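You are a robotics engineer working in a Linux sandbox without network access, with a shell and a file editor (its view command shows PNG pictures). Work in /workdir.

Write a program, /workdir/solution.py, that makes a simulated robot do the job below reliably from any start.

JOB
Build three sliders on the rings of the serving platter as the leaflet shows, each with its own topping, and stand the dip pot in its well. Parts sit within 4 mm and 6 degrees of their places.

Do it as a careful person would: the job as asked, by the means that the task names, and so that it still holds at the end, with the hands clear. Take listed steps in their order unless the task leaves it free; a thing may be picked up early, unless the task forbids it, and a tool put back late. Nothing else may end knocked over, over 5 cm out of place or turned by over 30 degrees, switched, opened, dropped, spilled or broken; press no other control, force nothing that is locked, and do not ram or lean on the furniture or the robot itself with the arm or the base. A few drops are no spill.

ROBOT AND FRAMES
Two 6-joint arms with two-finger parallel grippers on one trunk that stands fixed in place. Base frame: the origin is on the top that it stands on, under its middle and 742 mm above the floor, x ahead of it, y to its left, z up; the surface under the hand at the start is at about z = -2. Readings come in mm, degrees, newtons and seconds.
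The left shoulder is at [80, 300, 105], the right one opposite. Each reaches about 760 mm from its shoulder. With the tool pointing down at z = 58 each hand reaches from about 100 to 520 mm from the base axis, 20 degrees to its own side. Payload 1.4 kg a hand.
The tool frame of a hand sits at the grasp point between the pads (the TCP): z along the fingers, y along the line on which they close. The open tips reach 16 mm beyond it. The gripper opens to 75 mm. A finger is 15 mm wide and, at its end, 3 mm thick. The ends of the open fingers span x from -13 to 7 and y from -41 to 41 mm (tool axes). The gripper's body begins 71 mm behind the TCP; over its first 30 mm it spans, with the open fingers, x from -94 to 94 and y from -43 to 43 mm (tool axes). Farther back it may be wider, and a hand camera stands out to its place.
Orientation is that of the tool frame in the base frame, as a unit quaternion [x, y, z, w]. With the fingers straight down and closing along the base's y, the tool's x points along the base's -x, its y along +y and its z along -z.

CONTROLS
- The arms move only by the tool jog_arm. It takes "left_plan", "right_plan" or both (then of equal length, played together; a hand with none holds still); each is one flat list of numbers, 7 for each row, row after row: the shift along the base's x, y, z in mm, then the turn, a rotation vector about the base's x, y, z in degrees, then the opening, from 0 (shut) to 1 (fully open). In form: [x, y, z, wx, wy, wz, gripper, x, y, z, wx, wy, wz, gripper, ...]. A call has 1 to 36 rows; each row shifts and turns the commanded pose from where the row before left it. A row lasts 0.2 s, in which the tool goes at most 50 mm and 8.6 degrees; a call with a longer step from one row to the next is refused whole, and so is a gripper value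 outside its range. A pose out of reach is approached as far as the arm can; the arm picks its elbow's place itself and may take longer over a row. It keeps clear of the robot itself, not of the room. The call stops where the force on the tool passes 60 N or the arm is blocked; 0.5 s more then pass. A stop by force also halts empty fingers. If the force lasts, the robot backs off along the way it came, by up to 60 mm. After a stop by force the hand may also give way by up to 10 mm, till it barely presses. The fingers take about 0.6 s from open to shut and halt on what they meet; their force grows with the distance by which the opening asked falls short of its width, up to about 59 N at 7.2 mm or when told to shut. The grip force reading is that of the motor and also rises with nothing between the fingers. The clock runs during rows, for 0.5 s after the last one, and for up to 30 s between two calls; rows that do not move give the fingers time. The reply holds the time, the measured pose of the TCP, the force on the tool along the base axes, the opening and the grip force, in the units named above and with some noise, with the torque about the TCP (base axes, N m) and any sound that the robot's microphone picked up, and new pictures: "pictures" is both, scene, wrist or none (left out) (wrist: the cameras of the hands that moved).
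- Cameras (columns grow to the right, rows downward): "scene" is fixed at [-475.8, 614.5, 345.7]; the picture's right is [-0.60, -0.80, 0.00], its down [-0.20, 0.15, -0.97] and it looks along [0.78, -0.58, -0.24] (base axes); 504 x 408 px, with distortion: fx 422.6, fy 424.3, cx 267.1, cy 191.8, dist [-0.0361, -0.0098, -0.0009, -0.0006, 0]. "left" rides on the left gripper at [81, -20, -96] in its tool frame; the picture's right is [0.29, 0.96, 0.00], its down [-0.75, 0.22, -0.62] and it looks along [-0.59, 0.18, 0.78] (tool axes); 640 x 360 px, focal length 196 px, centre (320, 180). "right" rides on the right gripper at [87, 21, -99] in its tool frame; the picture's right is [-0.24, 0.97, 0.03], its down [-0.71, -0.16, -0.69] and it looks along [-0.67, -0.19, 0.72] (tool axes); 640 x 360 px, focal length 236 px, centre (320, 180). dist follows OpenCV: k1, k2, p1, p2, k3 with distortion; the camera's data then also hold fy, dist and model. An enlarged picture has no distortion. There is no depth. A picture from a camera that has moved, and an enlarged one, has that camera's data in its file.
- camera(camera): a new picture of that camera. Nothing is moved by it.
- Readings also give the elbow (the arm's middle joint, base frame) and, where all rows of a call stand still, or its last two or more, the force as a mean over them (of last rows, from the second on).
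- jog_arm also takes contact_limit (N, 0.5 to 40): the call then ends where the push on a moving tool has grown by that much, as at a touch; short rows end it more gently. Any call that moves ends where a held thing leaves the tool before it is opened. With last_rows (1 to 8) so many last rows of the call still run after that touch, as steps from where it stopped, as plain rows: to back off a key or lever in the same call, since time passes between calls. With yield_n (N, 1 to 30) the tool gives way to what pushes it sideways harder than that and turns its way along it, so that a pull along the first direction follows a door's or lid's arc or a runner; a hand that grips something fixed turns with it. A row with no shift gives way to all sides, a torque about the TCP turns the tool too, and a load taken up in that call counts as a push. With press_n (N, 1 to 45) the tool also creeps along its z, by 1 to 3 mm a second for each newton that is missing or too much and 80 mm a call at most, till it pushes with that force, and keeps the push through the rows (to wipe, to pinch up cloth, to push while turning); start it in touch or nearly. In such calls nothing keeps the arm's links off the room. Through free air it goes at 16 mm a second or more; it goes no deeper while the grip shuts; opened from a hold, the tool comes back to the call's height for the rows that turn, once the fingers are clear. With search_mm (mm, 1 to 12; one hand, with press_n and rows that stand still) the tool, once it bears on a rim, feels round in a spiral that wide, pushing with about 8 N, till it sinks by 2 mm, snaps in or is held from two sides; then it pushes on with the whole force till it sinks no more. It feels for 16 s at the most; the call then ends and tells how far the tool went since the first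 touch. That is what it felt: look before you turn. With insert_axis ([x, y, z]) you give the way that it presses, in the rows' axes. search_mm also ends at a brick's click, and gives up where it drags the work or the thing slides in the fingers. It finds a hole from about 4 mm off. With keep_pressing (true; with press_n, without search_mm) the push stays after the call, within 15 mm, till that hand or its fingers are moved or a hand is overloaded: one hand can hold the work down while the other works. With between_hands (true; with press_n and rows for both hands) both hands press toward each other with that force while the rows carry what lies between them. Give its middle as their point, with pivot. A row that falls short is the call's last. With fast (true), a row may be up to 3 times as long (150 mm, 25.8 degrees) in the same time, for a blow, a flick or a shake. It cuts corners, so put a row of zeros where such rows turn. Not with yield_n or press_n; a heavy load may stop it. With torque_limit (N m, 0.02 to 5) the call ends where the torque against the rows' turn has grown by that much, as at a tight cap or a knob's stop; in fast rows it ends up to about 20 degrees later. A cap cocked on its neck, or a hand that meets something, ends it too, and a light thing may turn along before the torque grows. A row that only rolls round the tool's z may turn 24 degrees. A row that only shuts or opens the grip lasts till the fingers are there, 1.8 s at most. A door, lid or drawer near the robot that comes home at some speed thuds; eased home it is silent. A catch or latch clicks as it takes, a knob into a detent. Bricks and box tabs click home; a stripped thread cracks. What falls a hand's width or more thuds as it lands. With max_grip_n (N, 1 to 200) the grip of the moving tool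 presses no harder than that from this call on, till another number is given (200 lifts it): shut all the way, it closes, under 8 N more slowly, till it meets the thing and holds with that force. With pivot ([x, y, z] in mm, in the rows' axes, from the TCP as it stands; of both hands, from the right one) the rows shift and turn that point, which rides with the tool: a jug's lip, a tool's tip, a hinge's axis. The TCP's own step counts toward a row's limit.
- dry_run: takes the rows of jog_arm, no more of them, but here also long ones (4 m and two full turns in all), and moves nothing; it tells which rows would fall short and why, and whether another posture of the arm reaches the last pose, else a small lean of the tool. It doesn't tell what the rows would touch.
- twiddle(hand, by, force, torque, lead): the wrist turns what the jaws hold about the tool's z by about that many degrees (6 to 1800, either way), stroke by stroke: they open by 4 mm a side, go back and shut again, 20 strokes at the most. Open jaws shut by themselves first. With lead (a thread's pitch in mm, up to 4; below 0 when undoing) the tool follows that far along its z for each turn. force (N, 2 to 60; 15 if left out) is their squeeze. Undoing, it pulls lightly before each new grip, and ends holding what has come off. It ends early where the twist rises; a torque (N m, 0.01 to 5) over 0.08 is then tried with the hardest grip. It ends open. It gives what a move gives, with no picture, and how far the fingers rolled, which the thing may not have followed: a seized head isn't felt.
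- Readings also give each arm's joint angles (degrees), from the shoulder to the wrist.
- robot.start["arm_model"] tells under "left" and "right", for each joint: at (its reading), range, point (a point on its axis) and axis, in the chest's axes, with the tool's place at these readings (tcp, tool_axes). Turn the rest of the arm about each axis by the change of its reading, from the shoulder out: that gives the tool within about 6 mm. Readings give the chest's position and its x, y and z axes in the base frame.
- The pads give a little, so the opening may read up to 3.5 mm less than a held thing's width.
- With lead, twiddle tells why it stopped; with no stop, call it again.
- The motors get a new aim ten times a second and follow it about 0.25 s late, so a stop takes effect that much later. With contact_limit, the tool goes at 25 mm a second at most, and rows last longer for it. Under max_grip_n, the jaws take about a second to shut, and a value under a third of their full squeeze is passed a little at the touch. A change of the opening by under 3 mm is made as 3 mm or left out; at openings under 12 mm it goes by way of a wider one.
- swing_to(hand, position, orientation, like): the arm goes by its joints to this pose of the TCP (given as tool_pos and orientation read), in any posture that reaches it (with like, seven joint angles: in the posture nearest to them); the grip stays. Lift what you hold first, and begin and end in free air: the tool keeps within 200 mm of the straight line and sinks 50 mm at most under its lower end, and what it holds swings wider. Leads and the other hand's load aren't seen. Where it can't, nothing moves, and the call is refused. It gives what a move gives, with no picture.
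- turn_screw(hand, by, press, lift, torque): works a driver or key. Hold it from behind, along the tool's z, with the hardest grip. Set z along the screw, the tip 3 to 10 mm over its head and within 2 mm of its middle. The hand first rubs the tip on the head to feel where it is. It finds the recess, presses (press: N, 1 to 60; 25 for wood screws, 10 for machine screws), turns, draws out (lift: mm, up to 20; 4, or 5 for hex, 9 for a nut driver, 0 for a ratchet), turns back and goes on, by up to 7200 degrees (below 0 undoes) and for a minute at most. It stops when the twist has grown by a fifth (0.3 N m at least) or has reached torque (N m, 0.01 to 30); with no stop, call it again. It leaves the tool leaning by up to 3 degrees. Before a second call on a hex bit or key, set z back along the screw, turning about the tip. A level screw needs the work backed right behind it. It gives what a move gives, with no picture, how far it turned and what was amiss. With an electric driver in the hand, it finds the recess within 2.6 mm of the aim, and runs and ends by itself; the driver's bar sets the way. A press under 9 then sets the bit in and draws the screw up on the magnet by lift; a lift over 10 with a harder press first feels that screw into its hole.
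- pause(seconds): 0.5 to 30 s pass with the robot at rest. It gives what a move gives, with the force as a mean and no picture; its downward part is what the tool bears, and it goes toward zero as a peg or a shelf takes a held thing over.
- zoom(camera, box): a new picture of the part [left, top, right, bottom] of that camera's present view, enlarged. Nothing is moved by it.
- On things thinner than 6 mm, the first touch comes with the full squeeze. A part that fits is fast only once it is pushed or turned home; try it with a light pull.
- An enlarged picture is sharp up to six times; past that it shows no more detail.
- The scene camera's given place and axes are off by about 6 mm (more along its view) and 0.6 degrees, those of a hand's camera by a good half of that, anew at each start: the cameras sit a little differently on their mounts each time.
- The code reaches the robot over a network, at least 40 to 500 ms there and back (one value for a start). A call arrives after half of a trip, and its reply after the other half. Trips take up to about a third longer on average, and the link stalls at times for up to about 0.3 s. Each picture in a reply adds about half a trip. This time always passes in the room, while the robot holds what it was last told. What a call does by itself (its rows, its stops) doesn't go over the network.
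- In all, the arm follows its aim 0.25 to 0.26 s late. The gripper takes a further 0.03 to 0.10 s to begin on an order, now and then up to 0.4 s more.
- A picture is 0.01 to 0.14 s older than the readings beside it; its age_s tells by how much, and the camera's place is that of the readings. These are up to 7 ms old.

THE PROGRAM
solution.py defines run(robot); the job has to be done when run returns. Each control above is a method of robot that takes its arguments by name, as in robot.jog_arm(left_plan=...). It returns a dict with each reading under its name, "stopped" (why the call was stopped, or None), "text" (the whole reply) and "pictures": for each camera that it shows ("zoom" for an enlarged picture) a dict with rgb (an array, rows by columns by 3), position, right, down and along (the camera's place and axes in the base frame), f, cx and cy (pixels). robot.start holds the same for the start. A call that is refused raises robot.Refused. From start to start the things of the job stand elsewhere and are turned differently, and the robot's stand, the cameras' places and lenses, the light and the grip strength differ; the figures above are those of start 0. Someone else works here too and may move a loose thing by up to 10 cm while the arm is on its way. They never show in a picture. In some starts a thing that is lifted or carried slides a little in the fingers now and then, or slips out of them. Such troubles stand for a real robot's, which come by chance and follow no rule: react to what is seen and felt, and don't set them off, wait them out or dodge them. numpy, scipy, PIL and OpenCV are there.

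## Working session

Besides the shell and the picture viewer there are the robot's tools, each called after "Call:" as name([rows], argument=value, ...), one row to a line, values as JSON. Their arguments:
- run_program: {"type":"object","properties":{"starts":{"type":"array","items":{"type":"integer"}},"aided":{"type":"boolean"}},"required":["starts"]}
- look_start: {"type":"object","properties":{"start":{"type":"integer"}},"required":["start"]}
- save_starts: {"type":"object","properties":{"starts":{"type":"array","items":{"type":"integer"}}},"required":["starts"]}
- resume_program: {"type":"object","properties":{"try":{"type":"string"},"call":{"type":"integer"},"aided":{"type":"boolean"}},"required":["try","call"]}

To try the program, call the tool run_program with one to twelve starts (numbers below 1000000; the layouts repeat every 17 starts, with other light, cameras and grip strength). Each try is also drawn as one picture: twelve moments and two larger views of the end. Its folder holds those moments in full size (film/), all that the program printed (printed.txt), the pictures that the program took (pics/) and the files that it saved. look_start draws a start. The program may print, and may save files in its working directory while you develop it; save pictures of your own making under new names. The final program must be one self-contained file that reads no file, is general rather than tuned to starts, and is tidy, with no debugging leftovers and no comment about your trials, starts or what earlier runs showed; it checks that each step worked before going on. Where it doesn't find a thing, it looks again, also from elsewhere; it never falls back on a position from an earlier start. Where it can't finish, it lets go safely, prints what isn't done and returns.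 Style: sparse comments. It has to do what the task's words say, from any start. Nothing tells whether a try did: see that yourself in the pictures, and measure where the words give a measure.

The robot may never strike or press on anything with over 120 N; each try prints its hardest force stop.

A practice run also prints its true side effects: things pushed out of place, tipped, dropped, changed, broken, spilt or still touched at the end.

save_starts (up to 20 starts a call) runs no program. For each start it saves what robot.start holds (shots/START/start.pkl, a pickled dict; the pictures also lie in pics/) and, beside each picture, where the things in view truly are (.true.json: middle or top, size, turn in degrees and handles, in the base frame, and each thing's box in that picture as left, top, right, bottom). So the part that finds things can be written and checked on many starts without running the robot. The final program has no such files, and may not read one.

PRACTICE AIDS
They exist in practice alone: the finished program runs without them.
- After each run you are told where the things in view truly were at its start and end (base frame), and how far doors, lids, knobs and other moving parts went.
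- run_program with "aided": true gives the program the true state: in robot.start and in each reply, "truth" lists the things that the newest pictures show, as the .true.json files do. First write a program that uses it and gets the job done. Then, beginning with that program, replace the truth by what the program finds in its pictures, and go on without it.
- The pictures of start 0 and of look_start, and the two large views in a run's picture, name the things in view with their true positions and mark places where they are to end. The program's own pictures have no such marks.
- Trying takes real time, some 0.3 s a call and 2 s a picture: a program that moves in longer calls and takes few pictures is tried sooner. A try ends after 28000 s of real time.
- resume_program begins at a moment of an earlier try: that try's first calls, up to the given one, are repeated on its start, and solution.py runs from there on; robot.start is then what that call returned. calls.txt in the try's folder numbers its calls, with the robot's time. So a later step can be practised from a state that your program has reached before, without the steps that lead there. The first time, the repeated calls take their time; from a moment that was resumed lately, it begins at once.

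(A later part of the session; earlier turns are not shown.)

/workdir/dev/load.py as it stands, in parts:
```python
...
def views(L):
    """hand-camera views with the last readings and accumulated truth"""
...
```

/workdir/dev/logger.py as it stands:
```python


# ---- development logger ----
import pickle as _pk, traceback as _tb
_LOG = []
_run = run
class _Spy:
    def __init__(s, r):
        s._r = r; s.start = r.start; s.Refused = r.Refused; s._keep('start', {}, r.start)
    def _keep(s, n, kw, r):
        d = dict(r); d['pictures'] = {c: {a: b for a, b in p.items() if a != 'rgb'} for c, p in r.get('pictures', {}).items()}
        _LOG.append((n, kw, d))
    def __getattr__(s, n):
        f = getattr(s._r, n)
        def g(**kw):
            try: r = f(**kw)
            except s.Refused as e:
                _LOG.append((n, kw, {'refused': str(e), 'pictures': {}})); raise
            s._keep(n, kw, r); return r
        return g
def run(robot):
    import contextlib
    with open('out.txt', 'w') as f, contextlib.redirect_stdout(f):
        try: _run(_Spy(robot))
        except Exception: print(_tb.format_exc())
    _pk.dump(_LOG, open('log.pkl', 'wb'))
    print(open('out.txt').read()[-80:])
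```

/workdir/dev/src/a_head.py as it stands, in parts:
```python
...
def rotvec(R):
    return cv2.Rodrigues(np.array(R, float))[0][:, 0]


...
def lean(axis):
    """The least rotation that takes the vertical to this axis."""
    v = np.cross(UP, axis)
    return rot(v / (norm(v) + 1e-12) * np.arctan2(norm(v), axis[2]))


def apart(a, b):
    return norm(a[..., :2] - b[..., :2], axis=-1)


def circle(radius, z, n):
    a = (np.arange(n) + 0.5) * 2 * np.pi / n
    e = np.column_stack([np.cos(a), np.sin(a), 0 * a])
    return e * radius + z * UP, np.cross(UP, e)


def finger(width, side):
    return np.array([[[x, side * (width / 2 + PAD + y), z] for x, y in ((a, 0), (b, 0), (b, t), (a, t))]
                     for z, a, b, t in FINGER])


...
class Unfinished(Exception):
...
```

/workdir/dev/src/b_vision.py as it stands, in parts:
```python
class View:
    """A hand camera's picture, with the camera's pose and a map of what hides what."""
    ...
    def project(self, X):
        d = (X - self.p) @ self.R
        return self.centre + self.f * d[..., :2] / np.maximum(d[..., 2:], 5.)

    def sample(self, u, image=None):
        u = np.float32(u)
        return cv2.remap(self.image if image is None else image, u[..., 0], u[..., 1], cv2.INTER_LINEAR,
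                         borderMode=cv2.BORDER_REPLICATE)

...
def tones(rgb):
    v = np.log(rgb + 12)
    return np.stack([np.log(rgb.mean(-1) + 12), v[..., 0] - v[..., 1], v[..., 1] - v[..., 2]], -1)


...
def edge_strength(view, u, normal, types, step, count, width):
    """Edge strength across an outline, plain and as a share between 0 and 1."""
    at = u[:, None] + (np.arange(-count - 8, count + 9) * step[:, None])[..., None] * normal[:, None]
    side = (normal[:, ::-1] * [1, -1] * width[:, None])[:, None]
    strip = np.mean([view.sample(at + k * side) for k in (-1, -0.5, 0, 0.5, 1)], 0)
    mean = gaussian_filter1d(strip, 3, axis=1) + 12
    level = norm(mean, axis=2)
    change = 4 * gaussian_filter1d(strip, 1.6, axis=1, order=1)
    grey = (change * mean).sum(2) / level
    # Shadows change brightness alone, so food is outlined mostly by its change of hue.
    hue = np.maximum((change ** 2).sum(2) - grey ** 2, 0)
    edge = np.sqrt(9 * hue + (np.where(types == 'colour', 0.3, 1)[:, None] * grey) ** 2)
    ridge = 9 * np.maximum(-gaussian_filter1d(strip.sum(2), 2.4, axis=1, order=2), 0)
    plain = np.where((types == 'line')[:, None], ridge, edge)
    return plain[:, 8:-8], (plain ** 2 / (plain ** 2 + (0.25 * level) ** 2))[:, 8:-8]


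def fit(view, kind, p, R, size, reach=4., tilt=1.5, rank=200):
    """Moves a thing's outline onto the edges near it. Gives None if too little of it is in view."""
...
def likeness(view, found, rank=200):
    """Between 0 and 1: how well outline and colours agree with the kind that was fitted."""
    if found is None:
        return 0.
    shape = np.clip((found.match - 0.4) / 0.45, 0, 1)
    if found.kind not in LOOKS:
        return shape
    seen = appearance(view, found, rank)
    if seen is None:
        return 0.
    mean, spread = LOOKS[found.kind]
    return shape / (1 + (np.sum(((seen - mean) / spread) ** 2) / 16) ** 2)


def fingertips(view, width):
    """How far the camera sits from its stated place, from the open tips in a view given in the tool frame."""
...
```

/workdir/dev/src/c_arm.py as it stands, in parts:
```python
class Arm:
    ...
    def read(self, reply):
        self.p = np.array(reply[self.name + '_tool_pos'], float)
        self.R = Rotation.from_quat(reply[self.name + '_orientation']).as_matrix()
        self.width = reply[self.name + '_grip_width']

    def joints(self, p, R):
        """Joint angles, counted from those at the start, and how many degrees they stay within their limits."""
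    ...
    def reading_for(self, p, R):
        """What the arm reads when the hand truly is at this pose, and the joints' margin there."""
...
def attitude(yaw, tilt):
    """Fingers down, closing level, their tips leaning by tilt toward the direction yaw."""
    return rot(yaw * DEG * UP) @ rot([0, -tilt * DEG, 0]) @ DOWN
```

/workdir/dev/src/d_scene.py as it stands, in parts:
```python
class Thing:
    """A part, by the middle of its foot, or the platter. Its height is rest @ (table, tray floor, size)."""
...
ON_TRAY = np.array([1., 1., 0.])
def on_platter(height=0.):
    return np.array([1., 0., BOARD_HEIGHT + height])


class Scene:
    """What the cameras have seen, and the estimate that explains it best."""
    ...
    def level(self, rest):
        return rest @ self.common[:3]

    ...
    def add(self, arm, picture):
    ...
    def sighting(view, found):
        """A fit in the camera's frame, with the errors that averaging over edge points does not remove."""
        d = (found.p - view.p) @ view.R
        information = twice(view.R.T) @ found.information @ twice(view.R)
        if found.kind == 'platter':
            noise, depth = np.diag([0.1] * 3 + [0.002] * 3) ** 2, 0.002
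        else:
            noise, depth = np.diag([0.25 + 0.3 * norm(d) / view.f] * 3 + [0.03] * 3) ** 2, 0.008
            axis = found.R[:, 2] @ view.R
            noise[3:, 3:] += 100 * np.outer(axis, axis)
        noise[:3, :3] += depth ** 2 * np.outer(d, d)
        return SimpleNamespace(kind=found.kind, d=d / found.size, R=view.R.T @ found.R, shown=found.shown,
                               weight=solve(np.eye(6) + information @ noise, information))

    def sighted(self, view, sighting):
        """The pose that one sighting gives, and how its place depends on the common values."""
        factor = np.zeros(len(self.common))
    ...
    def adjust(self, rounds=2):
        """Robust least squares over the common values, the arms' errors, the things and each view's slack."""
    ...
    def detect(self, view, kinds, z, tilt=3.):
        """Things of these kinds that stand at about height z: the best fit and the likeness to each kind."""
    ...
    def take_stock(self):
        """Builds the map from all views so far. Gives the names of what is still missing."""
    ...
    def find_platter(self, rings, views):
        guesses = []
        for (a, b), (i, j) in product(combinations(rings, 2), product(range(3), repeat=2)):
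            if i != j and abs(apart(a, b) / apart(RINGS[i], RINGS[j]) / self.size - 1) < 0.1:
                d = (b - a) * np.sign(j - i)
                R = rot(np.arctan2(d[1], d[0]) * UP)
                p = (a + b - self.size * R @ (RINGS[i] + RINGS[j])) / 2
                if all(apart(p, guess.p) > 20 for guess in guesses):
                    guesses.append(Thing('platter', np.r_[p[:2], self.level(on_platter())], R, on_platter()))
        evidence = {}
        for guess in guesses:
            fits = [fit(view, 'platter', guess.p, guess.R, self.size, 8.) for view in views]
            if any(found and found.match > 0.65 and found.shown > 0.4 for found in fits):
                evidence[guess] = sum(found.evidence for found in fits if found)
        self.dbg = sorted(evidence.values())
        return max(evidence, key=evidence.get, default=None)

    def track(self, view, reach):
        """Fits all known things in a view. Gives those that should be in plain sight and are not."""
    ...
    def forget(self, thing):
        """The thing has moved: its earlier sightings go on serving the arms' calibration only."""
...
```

View /workdir/dev/m1.png

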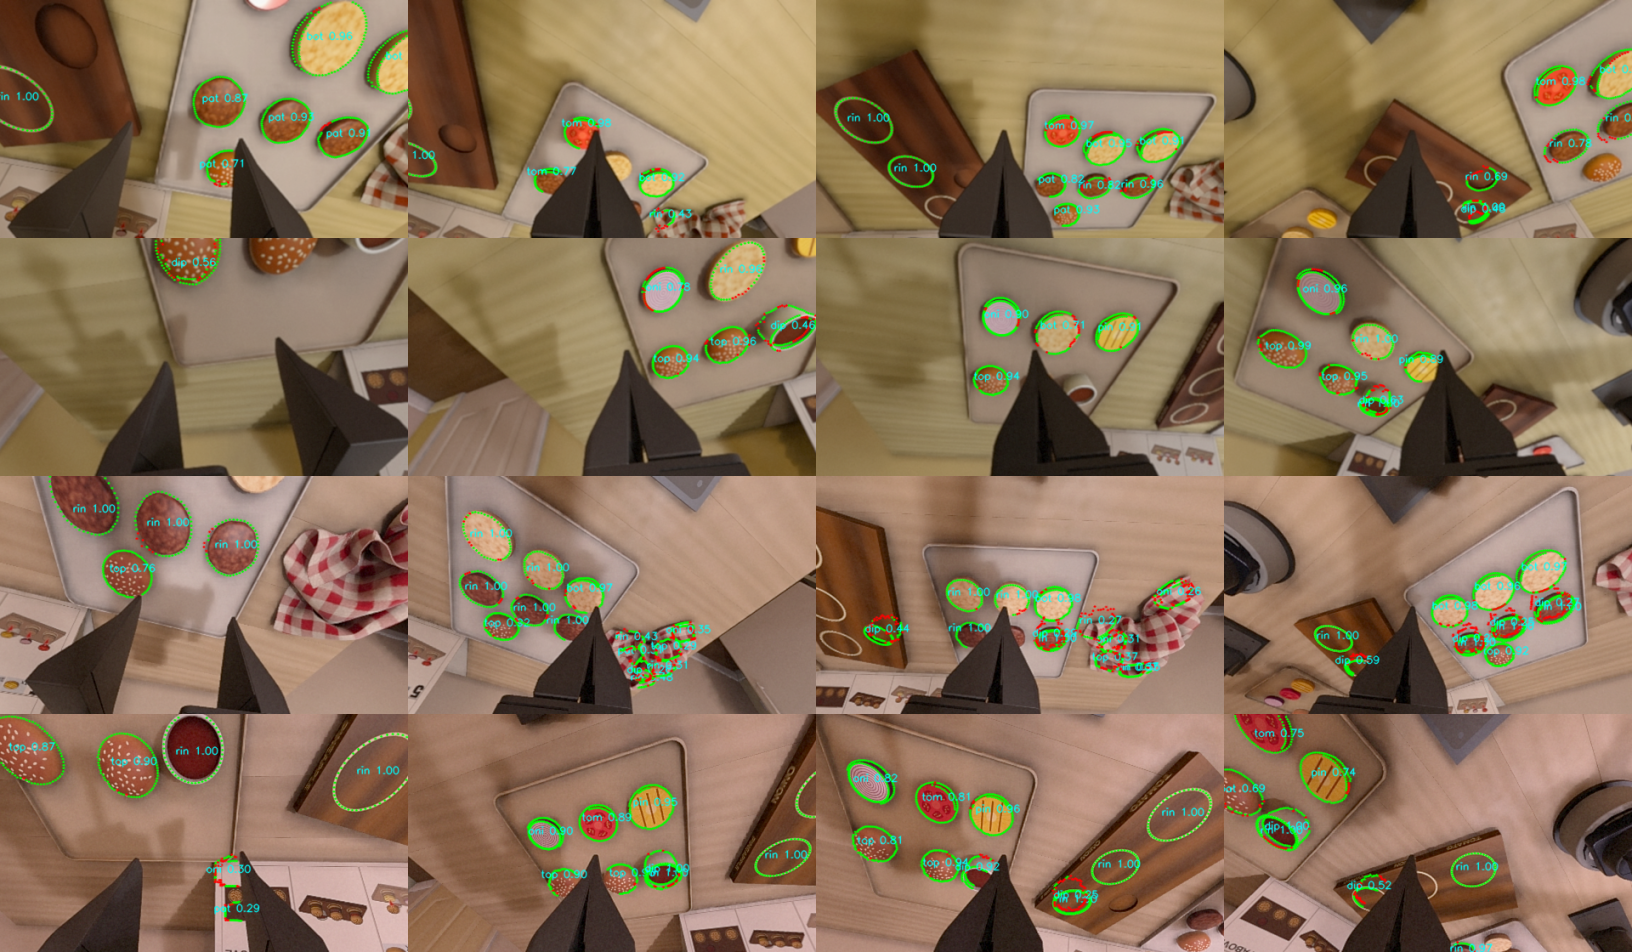

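```bash
cd /workdir/dev/src && python3 - <<'E'
s=open('b_vision.py').read()
s=s.replace("""    ridge = 9 * np.maximum(-gaussian_filter1d(strip.sum(2), 2.4, axis=1, order=2), 0)
""","""    light = gaussian_filter1d(strip.sum(2), 2, axis=1)
    flanks = np.roll(light, 8, 1), np.roll(light, -8, 1)
    ridge = (light - sum(flanks) / 2) * (light - np.maximum(*flanks) > 0.5 * abs(flanks[0] - flanks[1]))
""")
s=s.replace("""    if found.kind not in LOOKS:
        return shape
""","""    if found.kind == 'platter':
        return shape

    def band(radius, z):
        u = view.project(found.p + found.size * circle(radius, z, 48)[0] @ found.R.T)
        return np.median(tones(view.sample(u[None])[0]), 0)

    if found.kind == 'ring':
        return shape * (norm(band(18, 0) - band(41, 0)) < 0.4)
    if found.kind == 'dip pot':
        shape *= np.clip((band(8, 32)[1] - band(25, 33)[1]) / 0.45, 0.1, 1)
""")
open('b_vision.py','w').write(s)
s=open('d_scene.py').read()
s=s.replace("        self.dbg = sorted(evidence.values())\n","        print('platter evidence', np.round(sorted(evidence.values())))  #D\n")
s=s.rstrip('\n')+'''

    def missing(self):
        kinds = list(KIT)
        for part in self.parts + [arm.held.part for arm in self.arms if arm.held]:
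            kinds.remove(part.kind)
        return kinds

    def update(self, view):
        """Takes a new view in, following things that have shifted. Gives those that are gone."""
        absent = self.track(view, 8.)
        self.adjust()
        shifted = False
        for thing, sighting in list(view.seen.items()):
            p = self.sighted(view, sighting)[0]
            distance = norm(p - view.p)
            if sighting.shown > 0.6 and norm(np.cross(p - thing.p, p - view.p)) > (1 + distance / 100) * distance:
                print('   shifted', thing.kind, p - thing.p, distance)  #D
                del view.seen[thing]
                if distance < 260:
                    self.forget(thing)
                    view.seen[thing], thing.p, shifted = sighting, p, True
        if shifted:
            self.adjust()
        view.arm.slack = view.slack
        return absent

    def discover(self, view, kinds):
        """A part of one of these kinds that is not on the map, at whatever height it lies."""
        best, part = 0.6, None
        highest = max([self.top(p) for p in self.parts if p.place is not None] + [self.level(on_platter())])
        for z in np.arange(self.level(ON_TRAY), highest + 10, 16):
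            for found, scores in self.detect(view, sorted(set(kinds)), z, 10.):
                middle = found.p + HEIGHT[found.kind] / 2 * found.R[:, 2]
                known = any(apart(middle, p.p) < 35 and middle[2] < self.top(p) + 2 for p in self.parts)
                score = scores[found.kind] * (0.5 + found.match / 2)
                if score > best and not known and self.level(ON_TRAY) - 14 < found.p[2] < highest + 15:
                    best, part = score, Thing(found.kind, found.p, found.R, None)
        return part


'''
open('d_scene.py','w').write(s)
E
cat > e_plan.py <<'E'
TILTS = (0, 10, 20, 28)
TIP_HEIGHT = {'dip pot': 17., 'bottom bun': 3.5, 'patty': 3.}


def hand_points(arm, width):
    """Points on the fingers, the gripper's body, the wrist and the camera, in the tool frame."""
    points = []
    for side in (-1, 1):
        sections = finger(width, side)
        rings = np.concatenate([np.linspace(a, b, 7) for a, b in zip(sections[:4], sections[1:])])
        points.append(np.linspace(rings[:, [0, 3]], rings[:, [1, 2]], 5).reshape(-1, 3))
    points.append(list(product((-125, -90), (-40, 0, 40), (-150,))))
    points.append(arm.eye + np.array(list(product((-15, 0, 15), (-15, 0, 15), (-35, -18, 0)))) @ arm.eye_axes.T)
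    return np.vstack(points)


class Planner:
    """Chooses how to hold a part, and how high to travel, so that the hand touches nothing else."""

    def __init__(self, scene):
        self.scene = scene

    def opening(self, kind):
        return min(75., 2 * RADIUS[kind] * self.scene.size + 12)

    def obstacles(self, X, ignore=None):
        """For each thing, how far the points are outside its footprint, and the height of its top."""
        scene = self.scene
        for part in scene.parts:
            if part is not ignore:
                yield apart(X, part.p) - RADIUS[part.kind] * scene.size, scene.top(part)
        yield (abs((X - scene.platter.p) @ scene.platter.R) - scene.size * BOARD)[..., :2].max(-1), scene.platter.p[2]

    def clearance(self, X, foot, ignore):
        gaps = [np.maximum(outside, X[:, 2] - top).min() for outside, top in self.obstacles(X, ignore)
                if top > foot[2] + 2]
        # The leaflet leans back from somewhere behind the work.
        leaflet = max(440, foot[0] + 50) + 0.52 * (X[:, 2] - self.scene.common[0]) - X[:, 0]
        return min(*gaps, leaflet.min())

    def grip_pose(self, kind, foot, axes, yaw, tilt):
        R = attitude(yaw, tilt)
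        offset = -R @ [-2 + 0.07 * tilt, 0, 14]
        offset[2] = TIP_HEIGHT.get(kind, 2.5) - (finger(0, 1)[0] @ R[2]).min()
        return foot + axes @ offset, axes @ R

    def approach(self, arm, part, foot, axes, tilt, height, avoid=()):
        """The best way for this arm to hold the part at this place: its cost and its yaw."""
        bearing, points, options = arm.bearing(foot), hand_points(arm, self.opening(part.kind)), []
        for turn in range(-100, 101, 10) if apart(foot, arm.base) < 620 else ():
            p, R = self.grip_pose(part.kind, foot, axes, bearing + turn, tilt)
            X = p + points @ R.T
            gap = self.clearance(X, foot, part)
            if gap > -3 and apart(X, arm.base).min() > 95 and norm(X[:, :2], axis=1).min() > 75:
                tried = sum(20 * (abs(bearing + turn - yaw) < 35) for other, yaw in avoid if other is arm)
                options.append(((turn / 45) ** 2 + max(0, 8 - gap) ** 2 / 3 + tried, bearing + turn, p, R))
        for cost, yaw, p, R in sorted(options, key=lambda o: o[0]):
            ends = p, p + max(height - foot[2], 0) * UP
            if all(arm.joints(e, R)[1] > -15 for e in ends) and all(arm.reading_for(e, R)[2] > 2.5 for e in ends):
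                return cost, yaw
        return np.inf, None

    def direct(self, part, source, axes, target, avoid=()):
        """The best single carry."""
        height = max([self.scene.top(p) for p in self.scene.parts] + [source[2], target[2]]) + 14
        best = SimpleNamespace(cost=np.inf)
        for tilt, arm in product(TILTS, self.scene.arms):
            cost = (tilt / 14) ** 2
            if cost < best.cost:
                place_cost = self.approach(arm, part, target, np.eye(3), tilt, height)[0]
                if cost + place_cost < best.cost:
                    pick_cost, yaw = self.approach(arm, part, source, axes, tilt, height, avoid)
                    if cost + place_cost + pick_cost < best.cost:
                        best = SimpleNamespace(cost=cost + place_cost + pick_cost, part=part, arm=arm, tilt=tilt,
                                               yaw=yaw, stop=None)
        return best

    def route(self, part, target, avoid):
        """The next carry: to the target, or to a free place on the platter from which the other arm goes on."""
        scene, axes = self.scene, lean(part.R[:, 2])
        best = self.direct(part, part.p, axes, target, avoid)
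        for x in (-112, 116, -65, -25):
            stop = np.array([x, 45., 0])
            spot = scene.spot(stop)
            if best.cost > 6 and all(apart(p.p, spot) > 64 * scene.size for p in scene.parts):
                first = self.direct(part, part.p, axes, spot, avoid)
                first.cost += 6 + self.direct(part, spot, np.eye(3), target).cost
                if first.cost < best.cost:
                    best, first.stop = first, stop
        return best

    def travel_height(self, arm, p, R):
        """The least height of the tool at which it can swing over to this pose."""
        points = hand_points(arm, max(arm.width, arm.opening))[::3]
        if arm.held:
            points = np.vstack([points, arm.held.p + self.scene.size * CLOUD[arm.held.part.kind][::5] @ arm.held.R.T])
        X = np.vstack([at * [1, 1, 0] + points @ axes.T for at, axes in sweep(arm, *arm.pose(), p, R, 40)])
        floor = np.full(len(X), self.scene.common[0] + TRAY_RIM)
        for outside, top in self.obstacles(X):
            floor = np.where(outside < 12, np.maximum(floor, top), floor)
        return (floor - X[:, 2]).max() + 13


def sweep(arm, p0, R0, p1, R1, n):
    """Poses of an eased move that goes round the arm's base."""
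    def polar(p, R):
        bearing = arm.bearing(p) * DEG
        turn = np.angle((R[1, 1] - 1j * R[0, 1]) / np.exp(1j * bearing))
        return np.array([bearing, apart(p, arm.base), p[2], bearing + turn])

    a, b = polar(p0, R0), polar(p1, R1)
    tip, poses = rotvec(rot((a[3] - b[3]) * UP) @ R1 @ R0.T), []
    for t in (1 - np.cos(np.linspace(0, np.pi, n + 1))) / 2:
        bearing, reach, z, yaw = a + t * (b - a)
        poses.append((arm.base + rot(bearing * UP) @ [reach, 0, z], rot((yaw - a[3]) * UP) @ rot(t * tip) @ R0))
    return poses


E
cat > f_job.py <<'E'
SURVEY = [(25, 290, 140), (15, 160, 145), (-45, 160, 145), (-25, 290, 140)]
SEARCH = [(0, 220, 140), (-50, 280, 140), (-70, 220, 140), (-40, 340, 135), (-15, 340, 135), (40, 220, 140),
          (-20, 160, 145), (20, 340, 135), (-65, 350, 135), (-90, 200, 140)]
PARKED = (35, 180, 145)
SQUEEZE = {'dip pot': 9.}
IN_WELL = 3


class Job:
    def __init__(self, robot):
        self.robot = robot
        self.arms = [Arm(name, robot.start) for name in ('left', 'right')]
        self.scene = Scene(self.arms)
        self.planner = Planner(self.scene)

    # Moving

    def jog(self, steps, rest=1, **options):
        plans = {arm.name + '_plan': [float(v) for row in rows + [[0] * 6] * rest for v in (*row, arm.opening / 75)]
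                 for arm, rows in steps.items()}
        reply = self.robot.jog_arm(**plans, **options)
        for arm in self.arms:
            arm.read(reply)
        if reply['stopped'] or any('reach' in k or 'sound' in k for k in reply): print('   !!', reply['stopped'], [(k, v) for k, v in reply.items() if 'reach' in k or 'sound' in k])  #D
        return reply

    def move(self, goals, stride=42., **options):
        """Moves hands to true poses, by at most stride mm a row."""
        ends = {arm: arm.reading_for(*pose)[:2] for arm, pose in goals.items()}
        for n in range(1, 35):
            steps = {}
            for arm, end in ends.items():
                poses = sweep(arm, arm.p, arm.R, *end, n)
                steps[arm] = [np.r_[q - p, rotvec(S @ R.T) / DEG] for (p, R), (q, S) in zip(poses, poses[1:])]
            if all(norm(row[:3]) <= stride and norm(row[3:]) <= 8.4 for rows in steps.values() for row in rows):
                return self.jog(steps, **options)
        self.move({arm: sweep(arm, *arm.pose(), *pose, 2)[1] for arm, pose in goals.items()}, stride)
        return self.move(goals, stride, **options)

    def settle(self, arm, p, R, across, vertical, tries=6):
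        """Repeats the rest of a move until the soft joints have followed it."""
        for _ in range(tries):
            now = arm.pose()[0]
            if apart(now, p) < across and abs(now[2] - p[2]) < vertical:
                break
            self.move({arm: (p, R)}, 8.)
            print('      settle', arm.pose()[0] - p, rotvec(arm.pose()[1] @ R.T) / DEG)  #D

    def travel(self, arm, p, R):
        """Up, over and down to a pose. False if the held part is lost on the way."""
        start_p, start_R = arm.pose()
        height = self.planner.travel_height(arm, p, R)
        legs = [(np.r_[p[:2], max(height, p[2])], R)]
        if start_p[2] < height - 3:
            legs.insert(0, (np.r_[start_p[:2], height + 2], start_R))
        if p[2] < height - 3:
            legs.append((p, R))
        for pose in legs:
            for _ in range(3):
                self.move({arm: pose}, 28. if arm.held else 42.)
                print('      travel', pose[0], arm.pose()[0] - pose[0], arm.width)  #D
                if arm.held and not self.gripping(arm):
                    return False
                if norm(arm.pose()[0] - pose[0]) < 8:
                    break
        return True

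    def park(self, arm):
        p, R = arm.station(*PARKED)
        if norm(arm.pose()[0] - p) > 30:
            self.travel(arm, p, R)

    def make_room(self, arm):
        self.park(self.arms[arm is self.arms[0]])

    # Looking

    def picture(self, arm, close=False):
        if not close:
            return self.robot.camera(camera=arm.name)['pictures'][arm.name]
        view = View(self.robot.start['pictures'][arm.name])
        view.p, view.R = arm.eye, arm.eye_axes
        middle, half = view.project(np.array([0, 0, 16.])), np.array([16, 9]) * round(view.f / 26)
        box = [int(v) for v in (*(middle - half), *(middle + half))]
        return self.robot.zoom(camera=arm.name, box=box)['pictures']['zoom']

    def look(self, arm, close=False):
        """Takes a picture and brings the map up to date with it."""
        scene = self.scene
        for old in scene.views[:-4]:
            old.image = old.cover = None
        view = scene.add(arm, self.picture(arm, close))
        view.absent = scene.update(view)
        print('   look', len(scene.views), close, [t.kind[:3] for t in view.seen], 'absent', [t.kind for t in view.absent], view.slack[:3], round(scene.size, 4))  #D
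        for part in [] if close else [thing for thing in view.absent if thing in scene.parts]:
            found = scene.discover(view, [part.kind])
            if found:
                print('   moved', part.kind, part.p, found.p)  #D
                scene.parts[scene.parts.index(part)] = found
        return view

    def calibrate_cameras(self):
        shifts = {arm: [] for arm in self.arms}
        for station in SURVEY + SEARCH[:1]:
            self.move({arm: arm.station(*station) for arm in self.arms}, rest=2)
            for arm in self.arms:
                view = View(self.picture(arm, close=True))
                view.p, view.R = arm.stated_eye, arm.eye_axes
                shift, score = fingertips(view, arm.width)
                print('   tips', arm.name, shift, round(score, 2))  #D
                if score > 0.4:
                    shifts[arm].append(shift)
            if all(len(found) >= 2 for found in shifts.values()):
                break
        for arm, found in shifts.items():
            if not found:
                raise Unfinished(f'the {arm.name} camera does not show the fingertips')
            arm.eye = arm.stated_eye + np.median(found, 0)

    def survey(self):
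        scene = self.scene
        self.calibrate_cameras()
        for arm in self.arms:
            scene.add(arm, self.robot.start['pictures'][arm.name])
            arm.opening = 0.
        for station in SURVEY:
            reply = self.move({arm: arm.station(*station) for arm in self.arms}, rest=2, pictures='wrist')
            for arm in self.arms:
                scene.add(arm, reply['pictures'][arm.name])
        stations = list(SEARCH)
        while True:
            self.move({arm: arm.station(*PARKED) for arm in self.arms})
            missing = scene.take_stock()
            print('stock', missing, scene.common[:3], scene.size)  #D
            if not missing:
                return
            if not stations:
                raise Unfinished('not found: ' + ', '.join(missing))
            for arm in self.arms:
                for station in stations[:3]:
                    reply = self.move({arm: arm.station(*station)}, rest=2, pictures='wrist')
                    scene.add(arm, reply['pictures'][arm.name])
                self.move({arm: arm.station(*PARKED)})
            del stations[:3]

    def search(self, near):
        """Looks for the parts that are off the map, beginning near a point."""
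        scene = self.scene
        stops = [(arm, arm.station(*station)) for arm in self.arms for station in SURVEY + SEARCH]
        stops.sort(key=lambda stop: apart(stop[1][0] - 40 * stop[1][1][:, 0], near))
        for arm, pose in stops:
            self.make_room(arm)
            self.travel(arm, *pose)
            view = self.look(arm)
            while scene.missing() and (found := scene.discover(view, scene.missing())):
                print('   found', found.kind, found.p, found.R[:, 2])  #D
                scene.parts.append(found)
            if not scene.missing():
                return
        raise Unfinished('not found again: ' + ', '.join(scene.missing()))

    # Handling

    def gripping(self, arm):
        return arm.width > arm.held.width - 12

    def open(self, arm, kind):
        arm.opening, arm.held = self.planner.opening(kind), None
        self.jog({arm: []}, rest=3)

    def rise(self, arm, by):
        p, R = arm.pose()
        self.move({arm: (p + by * UP, R)}, 15.)

    def measure_held(self, arm, view):
        """Updates where the part sits in the fingers. False if it is not seen there."""
        held, scene = arm.held, self.scene
        p, R = view.hand_p + view.hand_R @ held.p, view.hand_R @ held.R
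        found = fit(view, held.part.kind, p, R, held.size, 8., 8.)
        if likeness(view, found) < 0.3:
            print('   held part not seen', found and found.match)  #D
            return False
        held.p, held.R = (found.p - view.hand_p) @ view.hand_R, view.hand_R.T @ found.R
        print('   held', held.p, rotvec(lean(found.R[:, 2])) / DEG, round(found.match, 2), arm.width)  #D
        return True

    def pick(self, plan):
        """Takes the part up. False if it has moved away or is not held afterwards."""
        scene, arm, part = self.scene, plan.arm, plan.part

        def goal(above=0.):
            p, R = self.planner.grip_pose(part.kind, part.p, lean(part.R[:, 2]), plan.yaw, plan.tilt)
            return p + above * UP, R

        planned = part.p
        over = HEIGHT[part.kind] * scene.size - TIP_HEIGHT.get(part.kind, 2.5)
        self.make_room(arm)
        arm.opening = self.planner.opening(part.kind)
        self.travel(arm, *goal(max(over + 16, 36)))
        for above, close in ((over + 4, False), (0, True)):
            if part not in self.look(arm, close).seen:
                if part in scene.parts:
                    scene.parts.remove(part)
                return False
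            if apart(part.p, planned) > 10:
                return False
            self.settle(arm, *goal(above), 1.5, 2.5 if above else 0.8)
        self.look(arm, True)
        self.settle(arm, *goal(), 1.5, 0.8, 3)
        print('   grasp', part.kind, arm.pose()[0] - goal()[0])  #D
        arm.opening = 0.
        self.jog({arm: []}, rest=4, max_grip_n=SQUEEZE.get(part.kind, 4.5))
        print('   width', arm.width, 2 * RADIUS[part.kind] * scene.size)  #D
        scene.forget(part)
        view = self.look(arm, True)
        if part not in view.seen or abs(arm.width - 2 * RADIUS[part.kind] * scene.size) > 8:
            self.open(arm, part.kind)
            return False
        scene.parts.remove(part)
        arm.held = SimpleNamespace(part=part, p=(part.p - view.hand_p) @ view.hand_R, R=view.hand_R.T @ part.R,
                                   size=norm(part.p - view.p) / norm(view.seen[part].d), width=arm.width)
        print('   held', arm.held.p, round(arm.held.size / scene.size, 4))  #D
        self.rise(arm, 20)
        if self.gripping(arm) and self.measure_held(arm, self.look(arm, True)):
            return True
        self.open(arm, part.kind)
        return False

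    def put(self, plan, point):
        """Sets the held part down at a point of the platter's frame. Gives the part as it then lies."""
        scene, arm, kind = self.scene, plan.arm, plan.part.kind
        held, spot = arm.held, scene.spot(point)
        yaw = self.planner.approach(arm, plan.part, spot, np.eye(3), plan.tilt, spot[2] + 40)[1]
        if yaw is None:
            yaw = arm.bearing(spot)

        def goal(above):
            R = attitude(yaw, plan.tilt)
            R = lean(R @ held.R[:, 2]).T @ R
            return scene.spot(point) + above * UP - R @ held.p, R

        brim = max(-point[2], 0) * scene.size
        if not self.travel(arm, *goal(brim + 18)):
            self.open(arm, kind)
            return None
        self.look(arm)
        self.measure_held(arm, self.look(arm, True))
        self.settle(arm, *goal(brim + 5), 0.8, 2.)
        self.look(arm)
        self.measure_held(arm, self.look(arm, True))
        self.settle(arm, *goal(brim + 4), 0.6, 2.5)
        self.settle(arm, *goal(0.8), 1., 0.7, 4)
        print('   release', kind, arm.pose()[0] - goal(0)[0])  #D
        self.open(arm, kind)
        part = Thing(kind, scene.spot(point), np.eye(3), on_platter(point[2]))
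        scene.parts.append(part)
        self.rise(arm, HEIGHT[kind] + 16)
        if part not in self.look(arm).seen:
            scene.parts.remove(part)
            return None
        print('   placed', kind, (part.p - scene.spot(point)) @ scene.platter.R)  #D
        return part

    def serve(self, kind, place, point):
        scene, avoid, near = self.scene, [], self.scene.spot(point)
        for _ in range(8):
            if scene.missing():
                self.search(near)
            loose = [p for p in scene.parts if p.kind == kind and p.place is None]
            loose = [p for p in loose if apart(p.p, scene.spot(point)) < 62] or loose
            plan = min((self.planner.route(p, scene.spot(point), avoid) for p in loose), key=lambda r: r.cost)
            if plan.cost == np.inf:
                raise Unfinished(f'no way to carry the {kind} to its place')
            print('PLAN', kind, place, plan.arm.name, plan.part.p, 'tilt', plan.tilt, 'turn', round(plan.yaw - plan.arm.bearing(plan.part.p)), 'cost', round(plan.cost, 1), plan.stop)  #D
            if not self.pick(plan):
                near = plan.part.p
                continue
            part = self.put(plan, point if plan.stop is None else plan.stop)
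            near = plan.arm.pose()[0]
            if part and apart(part.p, scene.spot(point)) < 2.6:
                part.place = place
                return
        raise Unfinished(f'the {kind} does not come to lie in its place')

    def build(self):
        self.survey()
        scene = self.scene
        self.serve('dip pot', IN_WELL, WELL - WELL_DEPTH * UP)
        heights = np.zeros(3)
        for layer in LAYERS:
            source = np.mean([p.p for p in scene.parts if p.kind in layer], 0)
            for ring in sorted(range(3), key=lambda i: -apart(scene.spot(RINGS[i]), source)):
                self.serve(layer[ring], ring, RINGS[ring] + heights[ring] * UP)
                heights[ring] += HEIGHT[layer[ring]]
        for arm in self.arms:
            self.park(arm)


def run(robot):
    job = Job(robot)
    try:
        job.build()
        print('The platter is complete.')
    except Unfinished as reason:
        print('Not done:', reason)
E
cd /workdir && python3 - <<'E'
s=open('dev/logger.py').read()
s=s.replace("_LOG = []\n","_LOG = []\nnp.set_printoptions(precision=1, suppress=True, linewidth=200)\n")
open('dev/logger.py','w').write(s)
E
cat > dev/mk.sh <<'E'
#!/bin/sh
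# mk.sh -> solution.py with debug lines and logger; mk.sh final -> clean file
cd /workdir
if [ "$1" = final ]; then cat dev/src/*.py | grep -v '#D$' > solution.py; else cat dev/src/*.py dev/logger.py > solution.py; fi
python3 -c "import ast;ast.parse(open('solution.py').read())"
E
chmod +x dev/mk.sh; dev/mk.sh
```

```text
(no output)
```

Call:
run_program(starts=[0], aided=true)

```text
start 0: the program ran to its end; ended at 142 s after 85 calls; force stops 0; side effects: none; picture: runs/010_start0/film.png
truly, at the start (base frame, mm): serving platter middle [270.0, 80.0, 6.0], turned -17.0 degrees; bottom bun middle [213.0, 454.0, 9.0], turned -145.0 degrees; fried patty middle [320.0, 460.0, 8.0], turned -84.0 degrees; tomato slice middle [270.0, -280.0, 6.0], turned 22.0 degrees; sesame top bun middle [423.0, 320.0, 14.0], turned 149.0 degrees; bottom bun middle [204.0, 366.0, 9.0], turned 16.0 degrees; fried patty middle [328.0, 382.0, 8.0], turned -34.0 degrees; onion slice middle [308.0, -369.0, 6.0], turned -29.0 degrees; sesame top bun middle [375.0, -274.0, 14.0], turned -150.0 degrees; bottom bun middle [253.0, 291.0, 9.0], turned 72.0 degrees; fried patty middle [336.0, 304.0, 8.0], turned 16.0 degrees; pineapple slice middle [278.0, -215.0, 6.0], turned 21.0 degrees; sesame top bun middle [390.0, -349.0, 14.0], turned -59.0 degrees; dip pot middle [386.0, -179.0, 18.0], turned -52.0 degrees; cream tray middle [376.0, -276.0, 3.0], turned -79.0 degrees; white tray middle [314.0, 381.0, 3.0], turned -84.0 degrees
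truly, at the end (base frame, mm): serving platter middle [270.0, 80.0, 6.0], turned -17.0 degrees; bottom bun middle [213.0, 454.0, 9.0], turned -145.0 degrees; fried patty middle [320.0, 460.0, 8.0], turned -84.0 degrees; tomato slice middle [270.0, -280.0, 6.0], turned 22.0 degrees; sesame top bun middle [423.0, 320.0, 14.0], turned 149.0 degrees; bottom bun middle [204.0, 366.0, 9.0], turned 16.0 degrees; fried patty middle [328.0, 382.0, 8.0], turned -34.0 degrees; onion slice middle [308.0, -369.0, 6.0], turned -29.0 degrees; sesame top bun middle [375.0, -274.0, 14.0], turned -150.0 degrees; bottom bun middle [253.0, 291.0, 9.0], turned 72.0 degrees; fried patty middle [336.0, 304.0, 8.0], turned 16.0 degrees; pineapple slice middle [278.0, -215.0, 6.0], turned 21.0 degrees; sesame top bun middle [390.0, -349.0, 14.0], turned -59.0 degrees; dip pot middle [324.0, 106.0, 28.0], turned -19.0 degrees; white tray middle [314.0, 381.0, 3.0], turned -84.0 degrees; napkin middle [279.0, 643.0, 23.0], its own corners [[311.0, 692.0, -2.0], [154.0, 647.0, 6.0], [318.0, 577.0, 34.0], [405.0, 612.0, 0.0]], 21% lying open
.3 -0.2  0.1] 0.9392
Not done: the bottom bun does not come to lie in its place
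```

```bash
cd /workdir && head -110 runs/010_start0/out.txt | cut -c1-170
```

```text
   tips left [5.7 1.2 1.3] 0.61
   tips right [-1.5 -0.8 -5.5] 0.68
   tips left [5.7 1.2 1.4] 0.43
   tips right [-1.5 -0.8 -5.5] 0.69
platter evidence [412. 666.]
stock [] [0.7 3.6 0.9] 0.9349259091659168
PLAN dip pot 3 right [ 385.2 -181.2    4.4] tilt 20 turn 0 cost 2.0 None
      travel [ 380.2 -183.    73.9] [-3.4 -0.4 -1.2] 60.3
   look 11 False ['top', 'dip', 'top', 'pla'] absent [] [ 0.2 -0.5  0. ] 0.9362
      settle [1.4 0.4 2.3] [-0.  -0.1 -0.4]
   look 12 True ['dip'] absent [] [ 0.  -0.1  0. ] 0.9365
      settle [-0.6  0.2 -0.5] [ 0.3 -0.3  0. ]
   look 13 True ['dip'] absent [] [0.1 0.  0. ] 0.9364
   grasp dip pot [-0.4  0.3 -0.5]
   width 47.0 48.69460950097586
   look 14 True ['dip'] absent [] [ 0. -0. -0.] 0.9364
   held [ 5.8  0.3 32.6] 0.9903
   look 15 True [] absent [] [0. 0. 0.] 0.9364
   held part not seen 0.941747572815534
      travel [ 322.9 -177.4  140. ] [1.  1.4 2.1] 61.0
   look 16 False ['top', 'oni', 'top', 'pin', 'pla'] absent [] [ 0.2 -0.3 -0.3] 0.937
   found dip pot [ 391.4 -178.5    1.5] [0. 0. 1.]
PLAN dip pot 3 right [ 391.4 -178.5    1.5] tilt 20 turn 0 cost 2.0 None
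      travel [ 387.5 -180.1   71.1] [-4.2 -2.8  0.4] 61.0
   look 17 False ['top', 'top', 'dip', 'pla'] absent [] [-0.   0.5  0.2] 0.9369
      settle [ 0.3 -0.1 -0.6] [ 0.1  0.1 -0.4]
   look 18 True ['dip'] absent [] [-0.1  0.1  0. ] 0.9369
      settle [ 0.6 -0.1  1.5] [ 0.2 -0.6  0.2]
      settle [ 0.4  0.1 -0.3] [ 0.2 -0.3  0.4]
   look 19 True ['dip'] absent [] [0.2 0.1 0. ] 0.9368
   grasp dip pot [ 0.7  0.2 -0.3]
   width 47.0 48.71437653242245
   look 20 True ['dip'] absent [] [-0. -0. -0.] 0.9368
   held [ 6.2 -0.2 31.9] 0.9899
   look 21 True [] absent [] [0. 0. 0.] 0.9368
   held [ 6.5 -0.2 31.7] [-0.   0.4  0. ] 0.95 47.0
      travel [ 390.8 -180.1   65.2] [-0.3 -0.4 -0.2] 47.0
      travel [323.1 100.2  68.2] [1.9 0.5 3.7] 47.0
   look 22 False ['pat', 'bot', 'bot', 'pat', 'pla'] absent [] [-0.2 -0.3  0.1] 0.9412
   look 23 True ['pat', 'pat', 'pla'] absent [] [-0.1  0.1 -0.1] 0.9407
   held [ 6.2 -0.1 32.5] [ 0.1  0.4 -0. ] 0.92 47.0
      settle [-2.9 -2.  -0.3] [-0.6  0.7  0.3]
      settle [-1.4 -0.5 -3.6] [-0.2  0.3  0.1]
      settle [-0.1  0.3 -0.7] [0.2 0.  0. ]
   look 24 False ['pat', 'bot', 'bot', 'pat', 'pla'] absent [] [-1.   0.2 -0.4] 0.9392
   look 25 True ['pla'] absent [] [-0.8  0.2 -0.3] 0.939
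   held [ 6.3 -0.3 32.2] [ 0.3 -0.1  0. ] 0.91 47.0
      settle [2.  3.2 4.8] [ 1.1 -0.7  0.1]
      settle [0.4 1.2 1.4] [ 0.1 -0.4  0.1]
      settle [ 0.3  0.3 -0.2] [ 0.  -0.1 -0. ]
      settle [1.5 0.1 1.1] [ 0.3 -0.4 -0.3]
      settle [1.3 0.2 0.8] [ 0.2 -0.2 -0.1]
      settle [0.8 0.7 0.7] [ 0.2 -0.2 -0.1]
      settle [-0.4  1.6  0.4] [ 0.  -0.   0.1]
   release dip pot [-0.4  1.6  1.2]
   look 26 False ['pat', 'bot', 'bot', 'top', 'dip', 'pla'] absent [] [-0.3  0.3  0.4] 0.9388
   placed dip pot [-1.7 -1.6  0. ]
PLAN bottom bun 2 left [211.6 450.9   5.2] tilt 0 turn 10 cost 0.0 None
      travel [ 207.5 -403.2  145. ] [-0.1 -0.3 -1.4] 61.0
      travel [210.4 449.3  60.7] [-0.5 -3.   1.5] 65.9
   look 27 False ['bot', 'pat', 'pat'] absent ['bottom bun'] [ 0.  -0.2 -0. ] 0.9387
      travel [228.6 441.4 140. ] [ 2.8  1.5 -1.6] 65.9
   look 28 False ['pat', 'bot', 'top', 'pat', 'pat'] absent [] [-0.2  0.  -0.2] 0.9388
   found bottom bun [211.3 449.9   6.4] [0.1 0.1 1. ]
PLAN bottom bun 2 left [211.3 449.9   6.4] tilt 0 turn 0 cost 0.0 None
      travel [212.4 450.6  62. ] [-2.8 -2.7  1.8] 65.9
   look 29 False ['pat', 'bot', 'pat'] absent ['bottom bun'] [0.1 0.1 0. ] 0.9387
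      travel [228.6 441.4 140. ] [-0.1  4.3 -2.9] 65.9
   look 30 False ['pat', 'bot', 'top', 'pat', 'pat'] absent [] [-0.3  0.1 -0.4] 0.9388
   found bottom bun [211.6 449.8   6.9] [0.1 0.1 1. ]
PLAN bottom bun 2 left [211.6 449.8   6.9] tilt 0 turn 0 cost 0.0 None
      travel [212.2 451.   62.4] [-2.6 -1.4  2.5] 65.9
   look 31 False ['pat', 'bot', 'pat'] absent ['bottom bun'] [-0.1  0.2 -0.1] 0.9385
      travel [228.6 441.4 140. ] [ 3.3  0.2 -2.8] 65.9
   look 32 False ['pat', 'bot', 'top', 'pat', 'pat'] absent [] [-0.2 -0.1 -0.4] 0.9387
   found bottom bun [211.5 449.9   7.2] [0.1 0.1 1. ]
PLAN bottom bun 2 left [211.5 449.9   7.2] tilt 0 turn 0 cost 0.0 None
      travel [212.6 450.8  62.7] [-1.  -1.9  3.9] 65.9
   look 33 False ['pat', 'bot', 'pat'] absent ['bottom bun'] [ 0.2 -0.1  0.1] 0.9387
      travel [228.6 441.4 140. ] [ 2.   2.3 -3.4] 65.9
   look 34 False ['pat', 'bot', 'top', 'pat', 'pat'] absent [] [-0.2  0.1 -0.3] 0.9388
   found bottom bun [211.7 449.9   7.1] [0.1 0.1 1. ]
PLAN bottom bun 2 left [211.7 449.9   7.1] tilt 0 turn 0 cost 0.0 None
      travel [212.6 450.6  62.7] [-2.3 -3.1  3. ] 65.9
   look 35 False ['pat', 'bot', 'pat'] absent ['bottom bun'] [ 0.2 -0.2  0.1] 0.9389
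      travel [228.6 441.4 140. ] [ 3.2  3.4 -3.2] 65.9
   look 36 False ['pat', 'bot', 'top', 'pat', 'pat'] absent [] [-0.2  0.2 -0.2] 0.939
   found bottom bun [211.9 450.    6.8] [0.1 0.1 1. ]
PLAN bottom bun 2 left [211.9 450.    6.8] tilt 0 turn 0 cost 0.0 None
      travel [212.7 450.9  62.4] [-3.9 -1.8  3.5] 65.9
   look 37 False ['pat', 'bot', 'pat'] absent ['bottom bun'] [-0.1  0.2  0. ] 0.9389
      travel [228.6 441.4 140. ] [ 1.6  2.3 -3.5] 65.9
   look 38 False ['pat', 'bot', 'top', 'pat', 'pat'] absent [] [-0.2  0.2 -0.3] 0.9391
   found bottom bun [211.9 450.2   6.3] [0.1 0.1 1. ]
PLAN bottom bun 2 left [211.9 450.2   6.3] tilt 0 turn 0 cost 0.0 None
      travel [212.5 451.   61.9] [-2.  -1.7  3.8] 65.9
   look 39 False ['pat', 'bot', 'pat'] absent ['bottom bun'] [-0.1  0.3 -0. ] 0.939
      travel [228.6 441.4 140. ] [ 2.1  0.8 -3.3] 65.9
   look 40 False ['pat', 'bot', 'top', 'pat', 'pat'] absent [] [-0.2 -0.  -0.4] 0.9392
   found bottom bun [211.7 450.    7.6] [0.1 0.1 1. ]
PLAN bottom bun 2 left [211.7 450.    7.6] tilt 0 turn 0 cost 0.0 None
      travel [213.1 450.7  63.2] [-1.4 -2.6  3.7] 65.9
   look 41 False ['pat', 'bot', 'pat'] absent ['bottom bun'] [ 0.3 -0.2  0.1] 0.9392
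Not done: the bottom bun does not come to lie in its place
```

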